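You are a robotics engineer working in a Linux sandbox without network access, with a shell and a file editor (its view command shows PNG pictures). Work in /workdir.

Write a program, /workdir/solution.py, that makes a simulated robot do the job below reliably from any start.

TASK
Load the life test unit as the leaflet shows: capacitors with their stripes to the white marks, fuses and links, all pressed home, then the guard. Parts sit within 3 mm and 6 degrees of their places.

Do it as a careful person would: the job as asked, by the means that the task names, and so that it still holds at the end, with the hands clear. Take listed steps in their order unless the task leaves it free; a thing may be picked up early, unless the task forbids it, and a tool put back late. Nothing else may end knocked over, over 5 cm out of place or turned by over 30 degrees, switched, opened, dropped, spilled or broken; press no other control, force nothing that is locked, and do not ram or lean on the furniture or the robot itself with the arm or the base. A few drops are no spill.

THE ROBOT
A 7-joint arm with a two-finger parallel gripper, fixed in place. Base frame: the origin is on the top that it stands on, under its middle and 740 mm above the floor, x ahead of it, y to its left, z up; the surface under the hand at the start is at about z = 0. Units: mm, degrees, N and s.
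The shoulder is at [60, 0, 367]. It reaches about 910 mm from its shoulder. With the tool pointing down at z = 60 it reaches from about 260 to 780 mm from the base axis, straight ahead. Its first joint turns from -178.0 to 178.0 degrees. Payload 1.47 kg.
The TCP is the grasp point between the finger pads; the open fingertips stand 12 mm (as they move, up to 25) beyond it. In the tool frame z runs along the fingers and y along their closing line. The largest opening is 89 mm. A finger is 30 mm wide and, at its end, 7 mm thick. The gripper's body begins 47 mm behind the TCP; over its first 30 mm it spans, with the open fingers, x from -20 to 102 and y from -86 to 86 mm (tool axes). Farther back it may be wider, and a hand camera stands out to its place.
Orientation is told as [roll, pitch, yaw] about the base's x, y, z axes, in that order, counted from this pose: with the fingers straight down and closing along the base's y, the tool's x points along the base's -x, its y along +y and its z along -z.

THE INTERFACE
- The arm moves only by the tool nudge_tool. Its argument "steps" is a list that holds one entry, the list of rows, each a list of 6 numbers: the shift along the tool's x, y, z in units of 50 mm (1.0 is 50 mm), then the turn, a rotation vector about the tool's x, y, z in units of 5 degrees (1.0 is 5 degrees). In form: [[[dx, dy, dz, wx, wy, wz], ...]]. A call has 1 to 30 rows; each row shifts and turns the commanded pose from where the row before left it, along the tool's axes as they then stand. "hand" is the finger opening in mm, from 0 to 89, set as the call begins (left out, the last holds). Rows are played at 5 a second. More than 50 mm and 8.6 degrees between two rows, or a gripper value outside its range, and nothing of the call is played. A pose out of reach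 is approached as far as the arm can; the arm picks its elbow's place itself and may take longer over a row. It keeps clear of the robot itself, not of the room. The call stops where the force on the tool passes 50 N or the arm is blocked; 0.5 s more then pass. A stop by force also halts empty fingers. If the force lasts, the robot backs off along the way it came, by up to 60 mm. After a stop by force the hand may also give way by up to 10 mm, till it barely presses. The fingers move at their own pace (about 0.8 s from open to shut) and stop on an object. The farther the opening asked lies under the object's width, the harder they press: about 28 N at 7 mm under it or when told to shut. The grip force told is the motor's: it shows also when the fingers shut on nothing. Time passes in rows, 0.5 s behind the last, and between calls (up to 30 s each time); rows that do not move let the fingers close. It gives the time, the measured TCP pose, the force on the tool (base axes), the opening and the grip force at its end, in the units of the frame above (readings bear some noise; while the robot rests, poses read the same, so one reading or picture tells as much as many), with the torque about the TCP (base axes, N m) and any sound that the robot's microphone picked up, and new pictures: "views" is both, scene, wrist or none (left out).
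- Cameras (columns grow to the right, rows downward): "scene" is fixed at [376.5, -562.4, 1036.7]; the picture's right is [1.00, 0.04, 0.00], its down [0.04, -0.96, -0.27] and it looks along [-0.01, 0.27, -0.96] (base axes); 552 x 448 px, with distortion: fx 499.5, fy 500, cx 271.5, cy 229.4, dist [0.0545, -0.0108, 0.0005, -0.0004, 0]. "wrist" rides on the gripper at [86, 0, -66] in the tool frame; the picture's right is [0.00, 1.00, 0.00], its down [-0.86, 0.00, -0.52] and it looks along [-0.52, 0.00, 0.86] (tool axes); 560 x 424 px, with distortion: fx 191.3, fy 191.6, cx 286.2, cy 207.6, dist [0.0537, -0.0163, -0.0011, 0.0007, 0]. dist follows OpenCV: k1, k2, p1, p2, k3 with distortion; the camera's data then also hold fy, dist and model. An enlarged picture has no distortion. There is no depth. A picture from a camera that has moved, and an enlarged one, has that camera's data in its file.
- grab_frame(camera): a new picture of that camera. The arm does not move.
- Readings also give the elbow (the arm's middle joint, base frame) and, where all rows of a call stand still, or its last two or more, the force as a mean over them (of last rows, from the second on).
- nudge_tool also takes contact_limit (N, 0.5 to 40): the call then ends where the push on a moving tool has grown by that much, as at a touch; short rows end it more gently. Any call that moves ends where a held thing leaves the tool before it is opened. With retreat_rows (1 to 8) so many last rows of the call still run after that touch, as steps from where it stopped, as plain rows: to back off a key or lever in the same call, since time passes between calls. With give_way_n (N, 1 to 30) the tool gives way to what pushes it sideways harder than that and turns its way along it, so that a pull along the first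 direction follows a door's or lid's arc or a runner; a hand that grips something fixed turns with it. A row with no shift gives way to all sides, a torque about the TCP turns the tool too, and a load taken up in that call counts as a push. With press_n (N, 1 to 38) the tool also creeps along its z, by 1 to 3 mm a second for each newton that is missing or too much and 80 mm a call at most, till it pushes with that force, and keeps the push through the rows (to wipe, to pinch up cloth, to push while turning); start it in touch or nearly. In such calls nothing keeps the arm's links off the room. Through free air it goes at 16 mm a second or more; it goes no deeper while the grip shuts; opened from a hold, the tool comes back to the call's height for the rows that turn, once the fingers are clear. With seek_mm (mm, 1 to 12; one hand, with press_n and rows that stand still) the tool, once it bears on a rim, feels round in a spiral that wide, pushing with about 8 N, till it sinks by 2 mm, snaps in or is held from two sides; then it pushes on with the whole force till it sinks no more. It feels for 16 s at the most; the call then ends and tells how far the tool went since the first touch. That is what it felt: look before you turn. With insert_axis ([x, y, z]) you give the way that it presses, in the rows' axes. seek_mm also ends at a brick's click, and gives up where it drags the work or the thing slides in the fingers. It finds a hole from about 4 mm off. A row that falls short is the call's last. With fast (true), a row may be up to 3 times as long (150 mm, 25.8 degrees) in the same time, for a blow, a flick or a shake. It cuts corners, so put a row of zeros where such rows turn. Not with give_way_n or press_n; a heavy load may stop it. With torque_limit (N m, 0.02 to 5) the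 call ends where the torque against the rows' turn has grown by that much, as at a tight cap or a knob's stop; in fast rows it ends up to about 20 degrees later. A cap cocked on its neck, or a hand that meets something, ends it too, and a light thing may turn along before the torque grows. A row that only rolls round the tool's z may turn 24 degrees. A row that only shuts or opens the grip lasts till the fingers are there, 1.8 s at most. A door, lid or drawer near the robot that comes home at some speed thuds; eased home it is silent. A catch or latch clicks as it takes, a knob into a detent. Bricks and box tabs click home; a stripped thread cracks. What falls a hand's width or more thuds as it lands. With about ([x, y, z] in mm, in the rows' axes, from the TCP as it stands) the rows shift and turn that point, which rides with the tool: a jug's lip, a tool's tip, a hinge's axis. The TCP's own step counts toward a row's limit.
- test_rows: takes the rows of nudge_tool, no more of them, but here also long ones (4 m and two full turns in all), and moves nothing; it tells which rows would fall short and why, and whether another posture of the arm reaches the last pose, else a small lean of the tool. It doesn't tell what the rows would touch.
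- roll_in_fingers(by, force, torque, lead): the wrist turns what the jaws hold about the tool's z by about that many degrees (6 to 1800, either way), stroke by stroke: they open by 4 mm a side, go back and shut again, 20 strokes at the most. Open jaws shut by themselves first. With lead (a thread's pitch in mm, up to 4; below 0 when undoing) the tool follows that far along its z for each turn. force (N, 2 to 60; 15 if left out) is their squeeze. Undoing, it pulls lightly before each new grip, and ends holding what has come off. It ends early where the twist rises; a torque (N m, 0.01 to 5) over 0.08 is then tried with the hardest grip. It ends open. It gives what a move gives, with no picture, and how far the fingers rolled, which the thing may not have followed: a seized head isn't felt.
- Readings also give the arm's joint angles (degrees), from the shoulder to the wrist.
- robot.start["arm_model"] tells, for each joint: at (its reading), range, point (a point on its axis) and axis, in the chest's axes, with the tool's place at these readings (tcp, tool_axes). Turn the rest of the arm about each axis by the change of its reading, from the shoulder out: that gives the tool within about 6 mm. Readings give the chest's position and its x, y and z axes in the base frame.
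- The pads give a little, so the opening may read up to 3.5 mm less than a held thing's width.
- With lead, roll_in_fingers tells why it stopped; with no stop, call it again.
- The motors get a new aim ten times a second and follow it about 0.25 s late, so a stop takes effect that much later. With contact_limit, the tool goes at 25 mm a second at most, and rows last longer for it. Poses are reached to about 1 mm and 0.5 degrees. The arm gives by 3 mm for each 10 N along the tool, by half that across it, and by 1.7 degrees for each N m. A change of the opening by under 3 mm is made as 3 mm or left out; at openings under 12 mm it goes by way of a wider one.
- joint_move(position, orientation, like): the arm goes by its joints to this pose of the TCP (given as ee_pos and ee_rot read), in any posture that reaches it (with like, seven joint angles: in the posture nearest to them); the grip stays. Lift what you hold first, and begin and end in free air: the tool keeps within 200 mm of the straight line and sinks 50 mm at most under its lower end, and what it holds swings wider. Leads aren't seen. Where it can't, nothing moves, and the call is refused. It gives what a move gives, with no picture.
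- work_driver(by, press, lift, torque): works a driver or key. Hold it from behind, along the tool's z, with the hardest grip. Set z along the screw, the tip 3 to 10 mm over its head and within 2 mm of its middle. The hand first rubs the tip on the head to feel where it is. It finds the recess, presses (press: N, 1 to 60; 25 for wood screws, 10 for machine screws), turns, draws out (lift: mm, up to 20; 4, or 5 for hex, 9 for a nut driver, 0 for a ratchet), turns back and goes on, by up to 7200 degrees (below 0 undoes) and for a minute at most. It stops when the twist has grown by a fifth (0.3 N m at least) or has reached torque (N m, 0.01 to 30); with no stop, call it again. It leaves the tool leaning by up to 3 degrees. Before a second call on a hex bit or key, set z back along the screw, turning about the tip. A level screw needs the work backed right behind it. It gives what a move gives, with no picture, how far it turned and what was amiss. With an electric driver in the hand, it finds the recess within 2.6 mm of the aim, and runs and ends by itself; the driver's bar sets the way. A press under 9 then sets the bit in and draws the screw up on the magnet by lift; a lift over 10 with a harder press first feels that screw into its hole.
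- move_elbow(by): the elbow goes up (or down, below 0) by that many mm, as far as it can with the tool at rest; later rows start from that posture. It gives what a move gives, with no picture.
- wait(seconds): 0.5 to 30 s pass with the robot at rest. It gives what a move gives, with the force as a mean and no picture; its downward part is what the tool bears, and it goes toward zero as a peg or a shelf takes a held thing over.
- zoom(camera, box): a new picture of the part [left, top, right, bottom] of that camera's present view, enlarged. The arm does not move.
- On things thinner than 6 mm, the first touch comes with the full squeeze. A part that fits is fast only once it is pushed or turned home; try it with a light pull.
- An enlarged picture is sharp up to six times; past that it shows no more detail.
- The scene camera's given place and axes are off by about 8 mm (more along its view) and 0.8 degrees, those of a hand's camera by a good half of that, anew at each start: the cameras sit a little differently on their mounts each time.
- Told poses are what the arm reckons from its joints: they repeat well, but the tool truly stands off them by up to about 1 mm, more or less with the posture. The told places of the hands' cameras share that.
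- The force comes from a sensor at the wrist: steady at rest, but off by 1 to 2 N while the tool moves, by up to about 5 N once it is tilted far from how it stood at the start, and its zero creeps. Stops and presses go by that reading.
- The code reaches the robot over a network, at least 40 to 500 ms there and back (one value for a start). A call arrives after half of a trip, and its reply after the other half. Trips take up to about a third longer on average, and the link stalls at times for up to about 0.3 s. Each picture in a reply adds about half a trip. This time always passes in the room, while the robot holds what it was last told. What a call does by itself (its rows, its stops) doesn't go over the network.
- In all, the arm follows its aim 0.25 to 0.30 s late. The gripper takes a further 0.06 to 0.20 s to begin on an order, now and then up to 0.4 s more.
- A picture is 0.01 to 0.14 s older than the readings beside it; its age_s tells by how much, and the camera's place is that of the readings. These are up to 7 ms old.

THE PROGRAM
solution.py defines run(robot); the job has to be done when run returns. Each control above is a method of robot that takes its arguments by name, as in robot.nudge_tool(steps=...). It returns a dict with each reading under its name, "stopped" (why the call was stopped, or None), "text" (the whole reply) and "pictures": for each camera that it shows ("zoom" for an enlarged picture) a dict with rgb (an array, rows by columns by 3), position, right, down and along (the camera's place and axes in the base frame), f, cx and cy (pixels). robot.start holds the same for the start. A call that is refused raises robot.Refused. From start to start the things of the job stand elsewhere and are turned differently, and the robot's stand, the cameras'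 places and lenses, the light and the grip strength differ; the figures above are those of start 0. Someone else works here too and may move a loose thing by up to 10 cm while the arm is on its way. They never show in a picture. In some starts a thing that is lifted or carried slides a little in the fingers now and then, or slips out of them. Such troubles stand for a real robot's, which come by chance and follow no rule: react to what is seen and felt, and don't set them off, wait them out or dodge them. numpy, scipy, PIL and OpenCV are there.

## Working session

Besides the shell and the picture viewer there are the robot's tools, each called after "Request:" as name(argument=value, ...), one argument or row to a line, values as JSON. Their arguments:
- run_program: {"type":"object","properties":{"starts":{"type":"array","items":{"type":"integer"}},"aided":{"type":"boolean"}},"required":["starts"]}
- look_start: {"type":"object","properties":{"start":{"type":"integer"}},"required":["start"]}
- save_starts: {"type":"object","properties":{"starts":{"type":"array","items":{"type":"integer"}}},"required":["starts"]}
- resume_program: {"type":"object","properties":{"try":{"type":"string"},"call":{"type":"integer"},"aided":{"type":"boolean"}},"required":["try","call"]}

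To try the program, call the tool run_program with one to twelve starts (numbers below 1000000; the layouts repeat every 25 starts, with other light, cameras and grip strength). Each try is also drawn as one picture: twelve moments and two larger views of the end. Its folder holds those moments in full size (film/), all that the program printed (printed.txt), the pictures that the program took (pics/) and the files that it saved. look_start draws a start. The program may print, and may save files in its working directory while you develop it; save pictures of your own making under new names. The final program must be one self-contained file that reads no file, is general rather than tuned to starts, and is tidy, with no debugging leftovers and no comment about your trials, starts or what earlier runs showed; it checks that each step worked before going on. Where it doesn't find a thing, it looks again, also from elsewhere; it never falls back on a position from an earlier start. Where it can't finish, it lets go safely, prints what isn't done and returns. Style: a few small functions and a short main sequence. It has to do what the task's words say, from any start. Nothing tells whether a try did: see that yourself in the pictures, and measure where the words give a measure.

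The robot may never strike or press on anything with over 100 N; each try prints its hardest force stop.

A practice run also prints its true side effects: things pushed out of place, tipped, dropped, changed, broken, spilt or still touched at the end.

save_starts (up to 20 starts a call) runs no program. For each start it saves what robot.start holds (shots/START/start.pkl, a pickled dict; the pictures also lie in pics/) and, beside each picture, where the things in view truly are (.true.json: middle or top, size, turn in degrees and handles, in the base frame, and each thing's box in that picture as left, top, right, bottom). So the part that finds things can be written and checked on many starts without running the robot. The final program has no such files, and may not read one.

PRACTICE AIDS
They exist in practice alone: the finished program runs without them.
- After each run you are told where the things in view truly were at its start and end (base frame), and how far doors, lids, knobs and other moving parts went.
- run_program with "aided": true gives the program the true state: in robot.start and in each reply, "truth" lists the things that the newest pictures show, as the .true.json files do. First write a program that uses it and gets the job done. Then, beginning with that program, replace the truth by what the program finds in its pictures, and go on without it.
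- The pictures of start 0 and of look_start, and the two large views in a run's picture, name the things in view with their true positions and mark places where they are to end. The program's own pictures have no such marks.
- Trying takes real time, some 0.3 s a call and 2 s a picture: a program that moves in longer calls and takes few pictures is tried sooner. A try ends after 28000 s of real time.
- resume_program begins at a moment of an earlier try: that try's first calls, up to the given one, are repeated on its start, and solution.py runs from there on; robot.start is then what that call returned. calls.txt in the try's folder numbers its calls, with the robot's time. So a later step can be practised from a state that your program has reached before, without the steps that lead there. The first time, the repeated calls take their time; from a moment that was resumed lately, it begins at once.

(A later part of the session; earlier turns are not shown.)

Request:
run_program(
  starts=[19,20,75,28,30,31,33,34,37,46,35,42],
  aided=true,
)

```text
start 19: the program ran to its end; ended at 1799 s after 1037 calls; force stops 0; side effects: life orange fuse is still touched; picture: runs/033_start19/film.png
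truly, at the start (base frame, mm): life test unit middle [476.0, -287.0, 30.0], turned -175.0 degrees; clear guard middle [370.0, -17.0, 48.0], turned 90.0 degrees; blue test capacitor middle [534.0, -523.0, 27.0], turned -48.0 degrees; brown test capacitor middle [298.0, -452.0, 24.0], turned -110.0 degrees; blue test capacitor middle [308.0, -599.0, 27.0], turned -125.0 degrees; brown test capacitor middle [556.0, -448.0, 25.0], turned 9.0 degrees; blue test capacitor middle [483.0, -521.0, 27.0], turned 83.0 degrees; brown test capacitor middle [598.0, -491.0, 24.0], turned 79.0 degrees; yellow plug-in fuse middle [598.0, 16.0, 17.0], turned 53.0 degrees; red plug-in fuse middle [272.0, -9.0, 5.0], turned 82.0 degrees; orange plug-in fuse middle [617.0, -111.0, 17.0], turned -32.0 degrees; white link plug middle [458.0, 4.0, 18.0], turned 115.0 degrees; white link plug middle [575.0, -81.0, 18.0], turned -96.0 degrees; life test kit board middle [455.0, -260.0, 13.0], turned 90.0 degrees; black banana plug middle [348.0, 125.0, 6.0], turned 90.0 degrees
truly, at the end (base frame, mm): life test unit middle [477.0, -287.0, 30.0], turned -175.0 degrees; clear guard middle [370.0, -17.0, 48.0], turned 90.0 degrees; blue test capacitor middle [424.0, -348.0, 53.0], turned -175.0 degrees; brown test capacitor middle [481.0, -343.0, 49.0], turned -175.0 degrees; blue test capacitor middle [477.0, -293.0, 53.0], turned -175.0 degrees; brown test capacitor middle [535.0, -288.0, 49.0], turned -175.0 degrees; blue test capacitor middle [539.0, -338.0, 53.0], turned -175.0 degrees; brown test capacitor middle [419.0, -298.0, 49.0], turned -175.0 degrees; yellow plug-in fuse middle [530.0, -234.0, 47.0], turned 5.0 degrees; red plug-in fuse middle [472.0, -239.0, 47.0], turned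 -175.0 degrees; orange plug-in fuse middle [414.0, -244.0, 54.0], turned 5.0 degrees; white link plug middle [458.0, 4.0, 18.0], turned 115.0 degrees; white link plug middle [576.0, -82.0, 18.0], turned -96.0 degrees; life test kit board middle [455.0, -260.0, 13.0], turned 90.0 degrees; leaflet middle [151.0, -337.0, 133.0], turned 89.0 degrees; black banana plug middle [348.0, 125.0, 6.0], turned 90.0 degrees
CAP wall

start 20: the program ran to its end; ended at 1558 s after 956 calls; force stops 0; side effects: life orange fuse is still touched; picture: runs/033_start20/film.png
truly, at the start (base frame, mm): life test unit middle [393.0, -300.0, 30.0], turned -45.0 degrees; clear guard middle [646.0, -391.0, 48.0], turned -45.0 degrees; blue test capacitor middle [268.0, -146.0, 27.0], turned -107.0 degrees; brown test capacitor middle [360.0, -147.0, 24.0], turned -66.0 degrees; blue test capacitor middle [482.0, -187.0, 27.0], turned -140.0 degrees; brown test capacitor middle [372.0, -74.0, 25.0], turned -16.0 degrees; blue test capacitor middle [191.0, -52.0, 27.0], turned -132.0 degrees; brown test capacitor middle [285.0, 23.0, 25.0], turned 99.0 degrees; yellow plug-in fuse middle [465.0, -541.0, 17.0], turned 135.0 degrees; red plug-in fuse middle [635.0, -486.0, 17.0], turned -24.0 degrees; orange plug-in fuse middle [574.0, -517.0, 17.0], turned -81.0 degrees; white link plug middle [536.0, -260.0, 18.0], turned -12.0 degrees; white link plug middle [379.0, -484.0, 11.0], turned -36.0 degrees; life test kit board middle [414.0, -279.0, 13.0], turned -45.0 degrees
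truly, at the end (base frame, mm): life test unit middle [393.0, -301.0, 30.0], turned -45.0 degrees; clear guard middle [308.0, -45.0, 48.0], turned 135.0 degrees; blue test capacitor middle [474.0, -302.0, 53.0], turned -45.0 degrees; brown test capacitor middle [438.0, -337.0, 49.0], turned -45.0 degrees; blue test capacitor middle [391.0, -220.0, 53.0], turned -45.0 degrees; brown test capacitor middle [433.0, -261.0, 49.0], turned -45.0 degrees; blue test capacitor middle [397.0, -296.0, 53.0], turned -45.0 degrees; brown test capacitor middle [356.0, -255.0, 49.0], turned -45.0 degrees; yellow plug-in fuse middle [318.0, -294.0, 47.0], turned 135.0 degrees; red plug-in fuse middle [359.0, -335.0, 47.0], turned 135.0 degrees; orange plug-in fuse middle [400.0, -375.0, 47.0], turned 135.0 degrees; white link plug middle [537.0, -260.0, 18.0], turned -12.0 degrees; white link plug middle [378.0, -485.0, 11.0], turned -38.0 degrees; life test kit board middle [414.0, -279.0, 13.0], turned -45.0 degrees; black banana plug middle [762.0, -476.0, 6.0], turned -45.0 degrees; leaflet middle [646.0, -31.0, 133.0], turned -41.0 degrees
CAP wall

start 75: the program ran to its end; ended at 1384 s after 859 calls; force stops 0; side effects: life orange fuse is still touched; picture: runs/033_start75/film.png
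truly, at the start (base frame, mm): life test unit middle [393.0, -300.0, 30.0], turned -45.0 degrees; clear guard middle [646.0, -391.0, 48.0], turned -45.0 degrees; blue test capacitor middle [181.0, -202.0, 27.0], turned -11.0 degrees; brown test capacitor middle [326.0, -159.0, 25.0], turned -70.0 degrees; blue test capacitor middle [426.0, -32.0, 21.0], turned 34.0 degrees; brown test capacitor middle [243.0, -205.0, 25.0], turned -45.0 degrees; blue test capacitor middle [198.0, -60.0, 27.0], turned -148.0 degrees; brown test capacitor middle [305.0, -10.0, 25.0], turned 174.0 degrees; yellow plug-in fuse middle [526.0, -432.0, 30.0], turned 107.0 degrees; red plug-in fuse middle [336.0, -438.0, 10.0], turned -47.0 degrees; orange plug-in fuse middle [514.0, -571.0, 17.0], turned -137.0 degrees; white link plug middle [452.0, -152.0, 18.0], turned -175.0 degrees; white link plug middle [537.0, -588.0, 18.0], turned 21.0 degrees; leaflet middle [604.0, -23.0, 133.0], turned -45.0 degrees; red test lead middle [312.0, 192.0, 3.0]; red banana plug middle [217.0, 69.0, 6.0], turned -45.0 degrees
truly, at the end (base frame, mm): life test unit middle [393.0, -292.0, 30.0], turned -44.0 degrees; clear guard middle [646.0, -379.0, 48.0], turned -44.0 degrees; blue test capacitor middle [473.0, -292.0, 53.0], turned -44.0 degrees; brown test capacitor middle [439.0, -328.0, 49.0], turned -44.0 degrees; blue test capacitor middle [390.0, -211.0, 53.0], turned -44.0 degrees; brown test capacitor middle [432.0, -251.0, 49.0], turned -44.0 degrees; blue test capacitor middle [397.0, -287.0, 53.0], turned -44.0 degrees; brown test capacitor middle [356.0, -247.0, 49.0], turned -44.0 degrees; yellow plug-in fuse middle [318.0, -286.0, 47.0], turned 136.0 degrees; red plug-in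 fuse middle [359.0, -326.0, 47.0], turned 136.0 degrees; orange plug-in fuse middle [399.0, -368.0, 60.0], turned 136.0 degrees; white link plug middle [450.0, -143.0, 18.0], turned -174.0 degrees; white link plug middle [542.0, -576.0, 18.0], turned 22.0 degrees; life test kit board middle [414.0, -270.0, 13.0], turned -44.0 degrees; black banana plug middle [762.0, -476.0, 6.0], turned -45.0 degrees; leaflet middle [604.0, -23.0, 133.0], turned -45.0 degrees
CAP wall

start 28: the program ran to its end; ended at 1868 s after 1116 calls; force stops 0; side effects: life link0 is still touched; picture: runs/033_start28/film.png
truly, at the start (base frame, mm): life test unit middle [490.0, 65.0, 30.0], turned 0.0 degrees; clear guard middle [733.0, 180.0, 48.0], turned 0.0 degrees; blue test capacitor middle [221.0, 171.0, 27.0], turned 10.0 degrees; brown test capacitor middle [395.0, 294.0, 12.0], turned 62.0 degrees; blue test capacitor middle [373.0, 199.0, 27.0], turned 67.0 degrees; brown test capacitor middle [175.0, 9.0, 25.0], turned -8.0 degrees; blue test capacitor middle [286.0, 2.0, 27.0], turned 99.0 degrees; brown test capacitor middle [172.0, 112.0, 25.0], turned 88.0 degrees; yellow plug-in fuse middle [681.0, 277.0, 5.0], turned 4.0 degrees; red plug-in fuse middle [710.0, 34.0, 17.0], turned -47.0 degrees; orange plug-in fuse middle [480.0, -72.0, 10.0], turned -2.0 degrees; white link plug middle [555.0, 241.0, 18.0], turned -172.0 degrees; white link plug middle [660.0, -71.0, 15.0], turned 0.0 degrees
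truly, at the end (base frame, mm): life test unit middle [490.0, 65.0, 30.0], turned 0.0 degrees; clear guard middle [733.0, 180.0, 48.0], turned 0.0 degrees; blue test capacitor middle [490.0, 71.0, 53.0], turned 0.0 degrees; brown test capacitor middle [432.0, 71.0, 49.0], turned 0.0 degrees; blue test capacitor middle [432.0, 121.0, 53.0], turned 0.0 degrees; brown test capacitor middle [548.0, 71.0, 49.0], turned 0.0 degrees; blue test capacitor middle [548.0, 121.0, 53.0], turned 0.0 degrees; brown test capacitor middle [490.0, 121.0, 49.0], turned 0.0 degrees; yellow plug-in fuse middle [432.0, 17.0, 47.0], turned 180.0 degrees; red plug-in fuse middle [490.0, 17.0, 47.0], turned 180.0 degrees; orange plug-in fuse middle [548.0, 17.0, 47.0], turned 180.0 degrees; white link plug middle [461.0, -20.0, 61.0], turned -180.0 degrees; life test kit board middle [490.0, 95.0, 13.0], turned 0.0 degrees; red banana plug middle [105.0, 202.0, 6.0], turned 0.0 degrees
CAP wall

start 30: the program ran to its end; ended at 1875 s after 931 calls; force stops 0; side effects: life red fuse is still touched; picture: runs/033_start30/film.png
truly, at the start (base frame, mm): life test unit middle [490.0, 65.0, 30.0], turned 0.0 degrees; clear guard middle [733.0, 180.0, 48.0], turned 0.0 degrees; blue test capacitor middle [295.0, 204.0, 27.0], turned 46.0 degrees; brown test capacitor middle [346.0, -18.0, 25.0], turned -3.0 degrees; blue test capacitor middle [434.0, 225.0, 27.0], turned -2.0 degrees; brown test capacitor middle [250.0, 21.0, 25.0], turned 16.0 degrees; blue test capacitor middle [304.0, 126.0, 27.0], turned 11.0 degrees; brown test capacitor middle [199.0, 34.0, 25.0], turned -108.0 degrees; yellow plug-in fuse middle [477.0, 222.0, 17.0], turned 87.0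 degrees; red plug-in fuse middle [606.0, 270.0, 16.0], turned 161.0 degrees; orange plug-in fuse middle [787.0, -87.0, 5.0], turned 160.0 degrees; white link plug middle [751.0, 264.0, 11.0], turned 176.0 degrees; white link plug middle [785.0, 26.0, 18.0], turned 102.0 degrees; life test kit board middle [490.0, 95.0, 13.0], turned 0.0 degrees; leaflet middle [524.0, 400.0, 133.0], turned -1.0 degrees
truly, at the end (base frame, mm): life test unit middle [491.0, 65.0, 30.0], turned 0.0 degrees; clear guard middle [733.0, 180.0, 48.0], turned 0.0 degrees; blue test capacitor middle [433.0, 121.0, 53.0], turned 0.0 degrees; brown test capacitor middle [433.0, 71.0, 49.0], turned 0.0 degrees; blue test capacitor middle [491.0, 71.0, 53.0], turned 0.0 degrees; brown test capacitor middle [491.0, 121.0, 49.0], turned 0.0 degrees; blue test capacitor middle [549.0, 121.0, 53.0], turned 0.0 degrees; brown test capacitor middle [549.0, 71.0, 49.0], turned 0.0 degrees; yellow plug-in fuse middle [432.0, 17.0, 47.0], turned 180.0 degrees; red plug-in fuse middle [491.0, 17.0, 51.0], turned -180.0 degrees; orange plug-in fuse middle [787.0, -87.0, 5.0], turned 160.0 degrees; white link plug middle [785.0, 26.0, 18.0], turned 102.0 degrees; life test kit board middle [490.0, 95.0, 13.0], turned 0.0 degrees; leaflet middle [524.0, 400.0, 133.0], turned -1.0 degrees; black banana plug middle [875.0, 202.0, 6.0], turned 0.0 degrees
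CAP wall

start 31: the program ran to its end; ended at 1846 s after 954 calls; force stops 1, the hardest at 50 N; side effects: life orange fuse is still touched; picture: runs/033_start31/film.png
truly, at the start (base frame, mm): life test unit middle [490.0, 65.0, 30.0], turned 0.0 degrees; clear guard middle [733.0, 180.0, 48.0], turned 0.0 degrees; blue test capacitor middle [210.0, 0.0, 27.0], turned -138.0 degrees; brown test capacitor middle [391.0, 196.0, 25.0], turned 30.0 degrees; blue test capacitor middle [324.0, 23.0, 27.0], turned 129.0 degrees; brown test capacitor middle [217.0, 232.0, 25.0], turned 34.0 degrees; blue test capacitor middle [225.0, 67.0, 27.0], turned -12.0 degrees; brown test capacitor middle [302.0, 222.0, 25.0], turned 46.0 degrees; yellow plug-in fuse middle [674.0, 263.0, 10.0], turned 179.0 degrees; red plug-in fuse middle [765.0, -19.0, 17.0], turned 49.0 degrees; orange plug-in fuse middle [483.0, 249.0, 17.0], turned -128.0 degrees; white link plug middle [789.0, 31.0, 18.0], turned 90.0 degrees; white link plug middle [752.0, 51.0, 18.0], turned 102.0 degrees; red banana plug middle [105.0, 202.0, 6.0], turned 0.0 degrees; leaflet middle [542.0, 421.0, 133.0], turned -8.0 degrees; red test lead middle [85.0, 356.0, 3.0]
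truly, at the end (base frame, mm): life test unit middle [490.0, 65.0, 30.0], turned 0.0 degrees; clear guard middle [733.0, 180.0, 48.0], turned 0.0 degrees; blue test capacitor middle [432.0, 121.0, 53.0], turned 0.0 degrees; brown test capacitor middle [548.0, 71.0, 49.0], turned 0.0 degrees; blue test capacitor middle [490.0, 71.0, 53.0], turned 0.0 degrees; brown test capacitor middle [432.0, 71.0, 49.0], turned 0.0 degrees; blue test capacitor middle [548.0, 121.0, 53.0], turned 0.0 degrees; brown test capacitor middle [490.0, 121.0, 49.0], turned 0.0 degrees; yellow plug-in fuse middle [433.0, 17.0, 47.0], turned 180.0 degrees; red plug-in fuse middle [490.0, 17.0, 47.0], turned 180.0 degrees; orange plug-in fuse middle [549.0, 17.0, 47.0], turned 180.0 degrees; white link plug middle [790.0, 31.0, 18.0], turned 90.0 degrees; white link plug middle [752.0, 51.0, 18.0], turned 102.0 degrees; life test kit board middle [490.0, 95.0, 13.0], turned 0.0 degrees; black banana plug middle [875.0, 202.0, 6.0], turned 0.0 degrees; leaflet middle [542.0, 421.0, 133.0], turned -8.0 degrees
CAP wall

start 33: the program ran to its end; ended at 1651 s after 1002 calls; force stops 0; side effects: life orange fuse is still touched; picture: runs/033_start33/film.png
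truly, at the start (base frame, mm): life test unit middle [490.0, 65.0, 30.0], turned 0.0 degrees; clear guard middle [733.0, 180.0, 48.0], turned 0.0 degrees; blue test capacitor middle [315.0, 227.0, 27.0], turned -48.0 degrees; brown test capacitor middle [414.0, 249.0, 24.0], turned 171.0 degrees; blue test capacitor middle [315.0, 65.0, 37.0], turned -180.0 degrees; brown test capacitor middle [307.0, 0.0, 25.0], turned -95.0 degrees; blue test capacitor middle [256.0, 156.0, 37.0], turned 31.0 degrees; brown test capacitor middle [249.0, 229.0, 25.0], turned -46.0 degrees; yellow plug-in fuse middle [740.0, 43.0, 17.0], turned 57.0 degrees; red plug-in fuse middle [546.0, -70.0, 14.0], turned 31.0 degrees; orange plug-in fuse middle [457.0, 197.0, 17.0], turned -50.0 degrees; white link plug middle [781.0, -33.0, 18.0], turned 89.0 degrees; white link plug middle [736.0, -38.0, 18.0], turned 153.0 degrees
truly, at the end (base frame, mm): life test unit middle [490.0, 65.0, 30.0], turned 0.0 degrees; clear guard middle [733.0, 180.0, 48.0], turned 0.0 degrees; blue test capacitor middle [548.0, 121.0, 53.0], turned 0.0 degrees; brown test capacitor middle [432.0, 71.0, 49.0], turned 0.0 degrees; blue test capacitor middle [490.0, 71.0, 53.0], turned 0.0 degrees; brown test capacitor middle [490.0, 121.0, 49.0], turned 0.0 degrees; blue test capacitor middle [432.0, 121.0, 53.0], turned 0.0 degrees; brown test capacitor middle [548.0, 71.0, 49.0], turned 0.0 degrees; yellow plug-in fuse middle [433.0, 17.0, 47.0], turned 180.0 degrees; red plug-in fuse middle [491.0, 17.0, 47.0], turned 180.0 degrees; orange plug-in fuse middle [458.0, 197.0, 61.0], turned -51.0 degrees; white link plug middle [781.0, -33.0, 18.0], turned 89.0 degrees; white link plug middle [736.0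, -38.0, 18.0], turned 153.0 degrees; life test kit board middle [490.0, 95.0, 13.0], turned 0.0 degrees; leaflet middle [419.0, 417.0, 133.0], turned -1.0 degrees; red banana plug middle [105.0, 202.0, 6.0], turned 0.0 degrees
CAP wall

start 34: the program ran to its end; ended at 1926 s after 1153 calls; force stops 0; side effects: none; picture: runs/033_start34/film.png
truly, at the start (base frame, mm): life test unit middle [378.0, -294.0, 30.0], turned 39.0 degrees; clear guard middle [646.0, -391.0, 48.0], turned -45.0 degrees; blue test capacitor middle [257.0, 37.0, 27.0], turned 127.0 degrees; brown test capacitor middle [396.0, -70.0, 25.0], turned -131.0 degrees; blue test capacitor middle [483.0, -167.0, 27.0], turned -158.0 degrees; brown test capacitor middle [296.0, -147.0, 25.0], turned 25.0 degrees; blue test capacitor middle [232.0, -93.0, 27.0], turned -82.0 degrees; brown test capacitor middle [330.0, -39.0, 25.0], turned -48.0 degrees; yellow plug-in fuse middle [513.0, -552.0, 17.0], turned -2.0 degrees; red plug-in fuse middle [576.0, -285.0, 17.0], turned -60.0 degrees; orange plug-in fuse middle [645.0, -266.0, 9.0], turned 156.0 degrees; white link plug middle [441.0, -527.0, 18.0], turned 16.0 degrees; white link plug middle [398.0, -508.0, 12.0], turned -135.0 degrees; leaflet middle [632.0, -44.0, 133.0], turned -47.0 degrees; life test kit board middle [414.0, -279.0, 13.0], turned -45.0 degrees; red banana plug middle [217.0, 69.0, 6.0], turned -45.0 degrees
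truly, at the end (base frame, mm): life test unit middle [378.0, -294.0, 30.0], turned 39.0 degrees; clear guard middle [359.0, -269.0, 72.0], turned -141.0 degrees; blue test capacitor middle [374.0, -289.0, 53.0], turned 39.0 degrees; brown test capacitor middle [343.0, -251.0, 49.0], turned 39.0 degrees; blue test capacitor middle [298.0, -287.0, 53.0], turned 39.0 degrees; brown test capacitor middle [419.0, -253.0, 49.0], turned 39.0 degrees; blue test capacitor middle [388.0, -214.0, 53.0], turned 39.0 degrees; brown test capacitor middle [329.0, -326.0, 49.0], turned 39.0 degrees; yellow plug-in fuse middle [363.0, -368.0, 47.0], turned -141.0 degrees; red plug-in fuse middle [408.0, -331.0, 47.0], turned 39.0 degrees; orange plug-in fuse middle [454.0, -295.0, 47.0], turned -141.0 degrees; white link plug middle [407.0, -376.0, 47.0], turned -141.0 degrees; white link plug middle [452.0, -339.0, 47.0], turned -141.0 degrees; life test kit board middle [414.0, -279.0, 13.0], turned -45.0 degrees; leaflet middle [632.0, -44.0, 133.0], turned -47.0 degrees; red banana plug middle [217.0, 69.0, 6.0], turned -45.0 degrees
The unit is loaded and its guard is on.

start 37: the program ran to its end; ended at 1570 s after 953 calls; force stops 0; side effects: life link0 is still touched; picture: runs/033_start37/film.png
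truly, at the start (base frame, mm): life test unit middle [384.0, -310.0, 30.0], turned 138.0 degrees; clear guard middle [646.0, -391.0, 48.0], turned -45.0 degrees; blue test capacitor middle [258.0, -117.0, 27.0], turned 28.0 degrees; brown test capacitor middle [508.0, -218.0, 25.0], turned 31.0 degrees; blue test capacitor middle [279.0, -220.0, 27.0], turned -89.0 degrees; brown test capacitor middle [137.0, -176.0, 25.0], turned -78.0 degrees; blue test capacitor middle [190.0, -62.0, 27.0], turned -87.0 degrees; brown test capacitor middle [360.0, -60.0, 25.0], turned -98.0 degrees; yellow plug-in fuse middle [548.0, -239.0, 17.0], turned -70.0 degrees; red plug-in fuse middle [546.0, -287.0, 17.0], turned -58.0 degrees; orange plug-in fuse middle [530.0, -189.0, 17.0], turned -44.0 degrees; white link plug middle [436.0, -519.0, 18.0], turned -158.0 degrees; white link plug middle [673.0, -296.0, 11.0], turned 142.0 degrees; red test lead middle [312.0, 192.0, 3.0]; leaflet middle [637.0, -62.0, 133.0], turned -43.0 degrees; red banana plug middle [217.0, 69.0, 6.0], turned -45.0 degrees
truly, at the end (base frame, mm): life test unit middle [384.0, -311.0, 30.0], turned 138.0 degrees; clear guard middle [646.0, -391.0, 48.0], turned -45.0 degrees; blue test capacitor middle [380.0, -315.0, 53.0], turned 138.0 degrees; brown test capacitor middle [423.0, -354.0, 49.0], turned 138.0 degrees; blue test capacitor middle [304.0, -313.0, 53.0], turned 138.0 degrees; brown test capacitor middle [337.0, -276.0, 49.0], turned 138.0 degrees; blue test capacitor middle [390.0, -391.0, 53.0], turned 138.0 degrees; brown test capacitor middle [347.0, -352.0, 49.0], turned 138.0 degrees; yellow plug-in fuse middle [460.0, -314.0, 47.0], turned -42.0 degrees; red plug-in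 fuse middle [416.0, -275.0, 47.0], turned 138.0 degrees; orange plug-in fuse middle [374.0, -236.0, 47.0], turned -42.0 degrees; white link plug middle [461.0, -269.0, 49.0], turned -42.0 degrees; white link plug middle [674.0, -296.0, 11.0], turned 142.0 degrees; life test kit board middle [414.0, -279.0, 13.0], turned -45.0 degrees; leaflet middle [637.0, -62.0, 133.0], turned -43.0 degrees; black banana plug middle [762.0, -476.0, 6.0], turned -45.0 degrees
CAP wall

start 46: the program ran to its end; ended at 1686 s after 918 calls; force stops 0; side effects: life orange fuse is still touched; picture: runs/033_start46/film.png
truly, at the start (base frame, mm): life test unit middle [490.0, 65.0, 30.0], turned 0.0 degrees; clear guard middle [733.0, 180.0, 48.0], turned 0.0 degrees; blue test capacitor middle [230.0, -14.0, 27.0], turned 12.0 degrees; brown test capacitor middle [324.0, 239.0, 24.0], turned -18.0 degrees; blue test capacitor middle [330.0, 95.0, 27.0], turned 55.0 degrees; brown test capacitor middle [209.0, 200.0, 25.0], turned 31.0 degrees; blue test capacitor middle [290.0, 14.0, 27.0], turned 38.0 degrees; brown test capacitor middle [269.0, 195.0, 25.0], turned -45.0 degrees; yellow plug-in fuse middle [500.0, 195.0, 17.0], turned 137.0 degrees; red plug-in fuse middle [526.0, -74.0, 10.0], turned -4.0 degrees; orange plug-in fuse middle [701.0, -56.0, 17.0], turned 91.0 degrees; white link plug middle [770.0, -64.0, 18.0], turned -130.0 degrees; white link plug middle [652.0, -46.0, 18.0], turned -117.0 degrees; life test kit board middle [490.0, 95.0, 13.0], turned 0.0 degrees
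truly, at the end (base frame, mm): life test unit middle [490.0, 65.0, 30.0], turned 0.0 degrees; clear guard middle [733.0, 180.0, 48.0], turned 0.0 degrees; blue test capacitor middle [548.0, 121.0, 53.0], turned 0.0 degrees; brown test capacitor middle [490.0, 121.0, 49.0], turned 0.0 degrees; blue test capacitor middle [490.0, 71.0, 53.0], turned 0.0 degrees; brown test capacitor middle [548.0, 71.0, 49.0], turned 0.0 degrees; blue test capacitor middle [432.0, 121.0, 53.0], turned 0.0 degrees; brown test capacitor middle [432.0, 71.0, 49.0], turned 0.0 degrees; yellow plug-in fuse middle [432.0, 17.0, 47.0], turned 180.0 degrees; red plug-in fuse middle [490.0, 17.0, 47.0], turned 180.0 degrees; orange plug-in fuse middle [548.0, 16.0, 60.0], turned 180.0 degrees; white link plug middle [771.0, -64.0, 18.0], turned -130.0 degrees; white link plug middle [652.0, -46.0, 18.0], turned -117.0 degrees; life test kit board middle [490.0, 95.0, 13.0], turned 0.0 degrees; black banana plug middle [875.0, 202.0, 6.0], turned 0.0 degrees; leaflet middle [570.0, 430.0, 133.0], turned -5.0 degrees
CAP wall

start 35: the program ran to its end; ended at 1658 s after 1019 calls; force stops 0; side effects: life link0 is still touched; picture: runs/033_start35/film.png
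truly, at the start (base frame, mm): life test unit middle [490.0, 65.0, 30.0], turned 0.0 degrees; clear guard middle [733.0, 180.0, 48.0], turned 0.0 degrees; blue test capacitor middle [193.0, 7.0, 27.0], turned 83.0 degrees; brown test capacitor middle [341.0, 197.0, 25.0], turned -129.0 degrees; blue test capacitor middle [302.0, -45.0, 27.0], turned 55.0 degrees; brown test capacitor middle [184.0, 68.0, 33.0], turned -125.0 degrees; blue test capacitor middle [273.0, 222.0, 27.0], turned 63.0 degrees; brown test capacitor middle [216.0, 205.0, 25.0], turned 50.0 degrees; yellow plug-in fuse middle [772.0, -59.0, 17.0], turned -126.0 degrees; red plug-in fuse middle [743.0, 95.0, 17.0], turned 106.0 degrees; orange plug-in fuse middle [698.0, 90.0, 17.0], turned 133.0 degrees; white link plug middle [756.0, 270.0, 6.0], turned -96.0 degrees; white link plug middle [711.0, -50.0, 18.0], turned 104.0 degrees
truly, at the end (base frame, mm): life test unit middle [490.0, 65.0, 30.0], turned 0.0 degrees; clear guard middle [731.0, 50.0, 48.0], turned 0.0 degrees; blue test capacitor middle [490.0, 71.0, 53.0], turned 0.0 degrees; brown test capacitor middle [548.0, 71.0, 49.0], turned 0.0 degrees; blue test capacitor middle [548.0, 121.0, 53.0], turned 0.0 degrees; brown test capacitor middle [490.0, 121.0, 49.0], turned 0.0 degrees; blue test capacitor middle [432.0, 121.0, 53.0], turned 0.0 degrees; brown test capacitor middle [432.0, 71.0, 49.0], turned 0.0 degrees; yellow plug-in fuse middle [432.0, 17.0, 47.0], turned 180.0 degrees; red plug-in fuse middle [490.0, 17.0, 47.0], turned 180.0 degrees; orange plug-in fuse middle [548.0, 17.0, 47.0], turned 180.0 degrees; white link plug middle [519.0, -19.0, 62.0], turned 180.0 degrees; white link plug middle [461.0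, -17.0, 47.0], turned 180.0 degrees; life test kit board middle [490.0, 95.0, 13.0], turned 0.0 degrees; black banana plug middle [875.0, 202.0, 6.0], turned 0.0 degrees
CAP wall

start 42: the program ran to its end; ended at 1667 s after 1040 calls; force stops 1, the hardest at 50 N; side effects: life link0 is still touched; picture: runs/033_start42/film.png
truly, at the start (base frame, mm): life test unit middle [490.0, 65.0, 30.0], turned 0.0 degrees; clear guard middle [733.0, 180.0, 48.0], turned 0.0 degrees; blue test capacitor middle [287.0, 164.0, 27.0], turned -6.0 degrees; brown test capacitor middle [289.0, 308.0, 13.0], turned -102.0 degrees; blue test capacitor middle [567.0, 201.0, 27.0], turned 16.0 degrees; brown test capacitor middle [243.0, 116.0, 25.0], turned -26.0 degrees; blue test capacitor middle [286.0, 71.0, 27.0], turned -11.0 degrees; brown test capacitor middle [242.0, -37.0, 25.0], turned 130.0 degrees; yellow plug-in fuse middle [778.0, 101.0, 17.0], turned 44.0 degrees; red plug-in fuse middle [793.0, 20.0, 17.0], turned 65.0 degrees; orange plug-in fuse middle [660.0, 44.0, 17.0], turned 89.0 degrees; white link plug middle [488.0, 220.0, 18.0], turned -11.0 degrees; white link plug middle [751.0, -61.0, 18.0], turned 92.0 degrees; life test kit board middle [490.0, 95.0, 13.0], turned 0.0 degrees
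truly, at the end (base frame, mm): life test unit middle [490.0, 65.0, 30.0], turned 0.0 degrees; clear guard middle [250.0, 185.0, 48.0], turned -180.0 degrees; blue test capacitor middle [432.0, 121.0, 53.0], turned 0.0 degrees; brown test capacitor middle [490.0, 121.0, 49.0], turned 0.0 degrees; blue test capacitor middle [548.0, 121.0, 53.0], turned 0.0 degrees; brown test capacitor middle [432.0, 71.0, 49.0], turned 0.0 degrees; blue test capacitor middle [490.0, 71.0, 53.0], turned 0.0 degrees; brown test capacitor middle [548.0, 71.0, 49.0], turned 0.0 degrees; yellow plug-in fuse middle [432.0, 17.0, 47.0], turned 180.0 degrees; red plug-in fuse middle [490.0, 17.0, 47.0], turned 180.0 degrees; orange plug-in fuse middle [548.0, 17.0, 47.0], turned 180.0 degrees; white link plug middle [461.0, -17.0, 56.0], turned 180.0 degrees; white link plug middle [751.0, -61.0, 18.0], turned 92.0 degrees; life test kit board middle [490.0, 95.0, 13.0], turned 0.0 degrees; red banana plug middle [105.0, 202.0, 6.0], turned 0.0 degrees
CAP wall
```

```bash
cd /workdir; for s in 19 20 75 28 30 31 33 34 37 46 35 42; do echo "== $s $(stat -c %y runs/033_start$s/log.txt | cut -c12-19) $(tail -1 runs/033_start$s/log.txt | cut -c1-50) moves $(grep -c MOVE runs/033_start$s/log.txt) pecks $(grep -c 'peck 1.5' runs/033_start$s/log.txt)"; grep -E "SETBACK|thud" runs/033_start$s/log.txt | cut -c1-130; done; uptime
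```

```text
== 19 11:31:40 t1799 c1037 cpu260  END wall 5708.76 moves 22 pecks 25
t803 c453 cpu151  SETBACK the arm was stopped on its way: the held thing left the tool; the commanded pose is now the measured one
== 20 11:31:44 t1558 c956 cpu232  END wall 5712.41 moves 19 pecks 34
== 75 11:32:22 t1384 c859 cpu185  END wall 5702.47 moves 15 pecks 26
t1037 c627 cpu145  SETBACK the part has slipped out 
== 28 11:33:05 t1868 c1116 cpu284  END wall 5708.81 moves 22 pecks 22
t468 c274 cpu102  SETBACK the part in the fingers can't be made out 
t1000 c582 cpu168  SETBACK the arm was stopped on its way: the held thing left the tool; the commanded pose is now the measured on
t1318 c761 cpu240  SETBACK no brown capacitor is there 
== 30 11:32:27 t1875 c931 cpu259  END wall 5715.07 moves 20 pecks 16
t1080 c533 cpu167  SETBACK the arm was stopped on its way: the held thing left the tool; the commanded pose is now the measured on
== 31 11:33:33 t1846 c954 cpu217  END wall 5709.25 moves 21 pecks 18
t914 c470 cpu129  SETBACK joint_move was refused: it found no way there; nothing moved 
t976 c502 cpu143  SETBACK joint_move was refused: it found no way there; nothing moved 
== 33 11:32:17 t1651 c1002 cpu270  END wall 5701.44 moves 20 pecks 31
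t218 c126 cpu73  SETBACK the arm was stopped on its way: the held thing left the tool; the commanded pose is now the measured one 
t301 c170 cpu98  SETBACK the arm was stopped on its way: the held thing left the tool; the commanded pose is now the measured one 
== 34 11:32:18 t1926 c1153 cpu246  END wall 5695.44 moves 26 pecks 18
t1295 c767 cpu182  SETBACK the grip is not on the part 
== 37 11:31:37 t1570 c953 cpu212  END wall 5709.68 moves 19 pecks 20
t522 c305 cpu104  SETBACK joint_move was refused: it found no way there; nothing moved 
t1452 c881 cpu195  SETBACK no link is there 
== 46 11:33:30 t1686 c918 cpu200  END wall 5708.22 moves 18 pecks 34
t747 c397 cpu124  SETBACK no brown capacitor is there 
== 35 11:31:41 t1658 c1019 cpu277  END wall 5711.67 moves 25 pecks 17
t1434 c908 cpu205  SETBACK the grip is not on the part 
== 42 11:33:30 t1667 c1040 cpu242  END wall 5711.10 moves 23 pecks 27
 11:43:26 up 1 day,  2:11,  0 users,  load average: 0.01, 0.08, 0.19
```

```bash
cd /workdir; ls; ls src dev; wc -l src/*.py; cat dev/mk.sh; cat dev/note.py
```

```text
dev
pics
runs
shots
solution.py
src
start0
dev:
a.png
b.png
ba.py
base.py
cols.pkl
e1.py
e10.py
e11.py
e12.py
e13.py
e14.py
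e2.py
e3.py
e4.py
e5.py
e6.py
e7.py
e8.py
e9.py
ed.py
fits.pkl
he3.npy
kits.pkl
lib.py
m0.png
m1.png
mk.sh
mont.py
none1.py
none2.py
note.py
ns.py
off.py
pk.py
q1.py
res.py
sb.py
sheet.py
sights.pkl
sim.out
sim.py
sl.py
sl2.py
sl3.py
src_020
src_026
src_030
src_032
src_033
st.py
t.py
t2.py
t3.py
t4.py
t5.py
t6.py
t7.py
tf.py
tp.py
ts.py
ut.py

src:
a_geometry.py
b_things.py
c_arm.py
d_camera.py
e_bench.py
f_fit.py
g_plan.py
h_bench.py
i_work.py
j_job.py
   135 src/a_geometry.py
    79 src/b_things.py
   260 src/c_arm.py
   139 src/d_camera.py
   217 src/e_bench.py
   239 src/f_fit.py
   160 src/g_plan.py
   164 src/h_bench.py
   349 src/i_work.py
   251 src/j_job.py
  1993 total
#!/bin/bash
cd /workdir; cat src/[a-y]_*.py "$@" > solution.py; date
import time as _time, pickle as _pickle, traceback as _tb
np.set_printoptions(precision=2,suppress=True,linewidth=200)
_N={'n':0,'hand':None}
def _overlay(view,kind,T,size=240,span=62):
    e=Evidence(view,kind,T[:3,3]); _,_,px,run=e.outline(T[None]); c=view.project(T[:3,3]); k=size/(span*e.scale)
    M=np.array([[k,0,size/2-k*c[0]],[0,k,size/2-k*c[1]]]); im=cv2.warpAffine(np.clip(view.rgb,0,255).astype('u1'),M,(size,size),flags=cv2.INTER_AREA)
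    for p,r in zip(px,run):
        a,b=((p+s*r-c)*k+size/2 for s in (-.25,.25)); cv2.line(im,tuple(np.round(np.clip(a,-999,999)*16).astype(int)),tuple(np.round(np.clip(b,-999,999)*16).astype(int)),(0,255,0),1,cv2.LINE_AA,4)
    return im
def _fmt(a):
    if isinstance(a,Kind): return name_of(a)
    if isinstance(a,Fit): return f"at {a.pose[:3,3].round(1)} z{a.pose[:3,2].round(2)} sup {np.round(a.support,2)} col {np.round(a.colour,2)} mar {a.margin:.0f}"
    if isinstance(a,Socket): return f"socket{SOCKETS.index(a)}"
    if isinstance(a,(float,np.floating)): return f"{a:.2f}"
    if isinstance(a,np.ndarray) and a.shape==(4,4): return str(untwist(a).round(1))
    return str(a)
def note(*a):
    views=[v for x in a if isinstance(x,list) for v in x if isinstance(v,View)]
    a=[x for x in a if not(isinstance(x,list) and x and isinstance(x[0],View))]; tag=''
    if views:
        _N['n']+=1; tag=f"[{_N['n']:03d}]"; kind=[x for x in a if isinstance(x,Kind)]; fit=[x for x in a if isinstance(x,Fit)]
        im=np.hstack([_overlay(v,kind[0],fit[0].pose) if fit else np.clip(v.rgb,0,255).astype('u1') for v in views]).copy()
        cv2.putText(im,f"{_N['n']} {a[0]}",(2,12),0,.42,(255,0,255),1,cv2.LINE_AA); cv2.imwrite(f"n{_N['n']:03d}.jpg",im[...,::-1])
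    h=_N['hand']; kind=[x for x in a if isinstance(x,Kind)]; fit=[x for x in a if isinstance(x,Fit)]
    if kind and fit and _N.get('truth'):
        k=kind[0]; T=fit[0].pose; c=apply(T,[(0,0,-k.pin_length/2 if k is not GUARD else -24.5)])[0]
        ts=[t for t in _N['truth'] if k.family in t['name'] and (k.colour in t['name'] or k is GUARD)]
        if ts:
            t=min(ts,key=lambda t:norm(c-t['centre'])); a.append(f"| err {(c-t['centre']).round(1)} tilt {t['tilt']} yaw {t['yaw']:.0f}/{heading(T):.0f}")
    with open('log.txt','a') as f: f.write(f"t{h.reading['time']:.0f} c{_N.get('calls',0)} cpu{_time.process_time():.0f} {tag} "+' '.join(map(_fmt,a))+'\n')
_init,_call=Hand.__init__,Hand.call
def _i(self,robot): _init(self,robot); _N['hand']=self
def _c(self,control,**k):
    _N['calls']=_N.get('calls',0)+1
    r=_call(self,control,**k)
    if r.get('truth'): _N['truth']=r['truth']
    if 'sound' in r['text'] or 'thud' in r['text'] or 'click' in r['text'].replace("brick's click",''): note('SOUND',[l for l in r['text'].split('\n') if 'sound' in l or 'thud' in l or 'click' in l])
    if r.get('stopped') and 'as much as was asked' not in r['stopped']: note('STOPPED',control,r['stopped'][:150])
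    return r
Hand.__init__,Hand.call=_i,_c

_persist=persist
def persist(worker,step,*a,**k):
    b,e=worker.bench,worker.eye; tag=str(SOCKETS.index(a[0])) if a else step.__name__
    if not _N.get('saved'): _N['saved']=1; _pickle.dump({k:v for k,v in worker.hand.robot.start.items()},open('start.pkl','wb'))
    if b.unit is not None:
        _pickle.dump(dict(mount=e.mount,gains=e.gains,unit=b.unit,kit=b.kit,leaf=b.leaflet,level=b.level,parts=[(tuple(p.kind),p.pose) for p in b.parts],filled=[SOCKETS.index(s) for s in b.filled],calls=_N['calls']),open(f'state{tag}.pkl','wb'))
    note('=====',tag,'call',_N.get('calls',0))
    return _persist(worker,step,*a,**k)
import builtins as _b
def print(*a): note('PRINT',*a); (a[0]!='Setback:') and _b.print(*a)

class Cap(Exception): pass
def probe(hand,way):
    f0=hand.rest(); aim=hand.aim
    hand.step(pose(p=-1.8*way)@aim); d=hand.wrench-f0; F,M=d[:3],d[3:]
    hand.step(aim); R=hand.pose[:3,:3]
    return f"PROBE F{(F@R).round(1)} r{((np.cross(F,M)*1000/max(F@F,.1))@R).round(0)} up{(UP@R).round(2)} q{hand.joints.round()}"
_rec=recover
def recover(worker):
    _N['setbacks']=_N.get('setbacks',0)+1
    if _N['setbacks']>_N.get('most',10): worker.back_off(); raise Cap('setbacks')
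    _rec(worker)
_c2=Hand.call
def _c3(self,control,**k):
    if self.reading['time']-self.robot.start['time']>_N.get('limit',3600) and not _N.get('t0'): raise Cap('time')
    if _time.time()-_T0>5700: raise Cap('wall')
    return _c2(self,control,**k)
Hand.call=_c3
_run=run
def run(robot):
    try: _run(robot)
    except Cap as c: print('CAP',c)
    note('END wall',_time.time()-_T0)
_T0=_time.time()
```

```bash
cd /workdir; grep -n "note(\|probe\|_tb" src/*.py
```

```text
src/c_arm.py:242:            note("refused", setback, self.joints.round(), q.round(), self.pose, T)
src/f_fit.py:165:    probes, count = twist(np.vstack([np.zeros(6), 0.01 * np.eye(6)])), len(evidences)
src/f_fit.py:171:            moved = (evidence.view.project(apply(T @ probes, points)) * normals).sum(2) / evidence.scale
src/f_fit.py:176:            extra = prior(T @ probes)
src/h_bench.py:64:            note("find_unit", score, far, angle)
src/h_bench.py:101:            note("measure", kind, fit, views)
src/h_bench.py:160:            note("stock", [(name_of(kind), self.lacking(kind)) for kind in KINDS if self.lacking(kind)])
src/i_work.py:56:        note("settle", untwist(inverse(target) @ self.hand.pose).round(2))
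src/i_work.py:72:        note("hover", part.kind, fit, far, angle, [view])
src/i_work.py:81:        note("down", bool(stopped), (hand.pose - tool)[:3, 3], hand.reading["ft_force"], probe(hand, move.way_in) if stopped else "")
src/i_work.py:87:        note("grip", hand.width, move.width, hand.reading["grasp_force"], hand.reading["ft_force"])
src/i_work.py:107:            note("  pull", (clear - hand.pose)[:3, 3] @ way, pull, hand.width)
src/i_work.py:130:        note("held", kind, fit, untwist(inverse(expected) @ fit.pose).round(1), [view])
src/i_work.py:161:        note("sight", socket, len(points), offset, -ray[2] / norm(ray), [view])
src/i_work.py:191:                note("peck", force, (self.held_pose - self.goal)[:3, 3], bool(self.hand.reading["stopped"]), self.hand.wrench.round(2))
src/i_work.py:202:        note(setattr(self, "goal", goal))
src/i_work.py:215:                    note("  ease", untwist(inverse(goal) @ hand.aim @ inverse(self.grip)).round(1), untwist(inverse(goal) @ self.held_pose).round(1), (hand.wrench - zero).round(2))
src/i_work.py:230:            note("sink", (self.held_pose - goal)[:3, 3], bool(self.hand.reading["stopped"]), self.hand.reading["ft_force"])
src/i_work.py:277:        note("before press", [self.eye.snap(home[:3, 3], 80)])
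src/i_work.py:281:        note("touch", (touch - tools[best])[:3, 3], hand.reading["ft_force"])
src/i_work.py:291:        note("home", part.kind, fit, firm, height, untwist(inverse(home) @ fit.pose).round(1), [view])
src/i_work.py:302:            note("  push", (hand.aim[:3, 3] - start).round(1), (hand.pose[:3, 3] - start).round(1), hand.wrench[:3].round(1), hand.reading.get("heard"))
src/i_work.py:319:            note("  lower", untwist(inverse(move.goal) @ self.held_pose).round(1), self.hand.wrench.round(2), force)
src/i_work.py:329:        note("home", GUARD, fit, far, angle, [view])
src/j_job.py:153:    note("MOVE", socket, part.kind, part.place, last, move.firm, move.cost, lean_of(part.pose @ move.grip), lean_of(move.goal @ move.grip), (move.goal @ move.grip)[2, 0], move.goal, move.width, move.opening)
src/j_job.py:232:            note("SETBACK", trouble, "" if isinstance(trouble, Setback) else _tb.format_exc())
src/j_job.py:237:            note("SETBACK in recovery", trouble, "" if isinstance(trouble, Setback) else _tb.format_exc())
```

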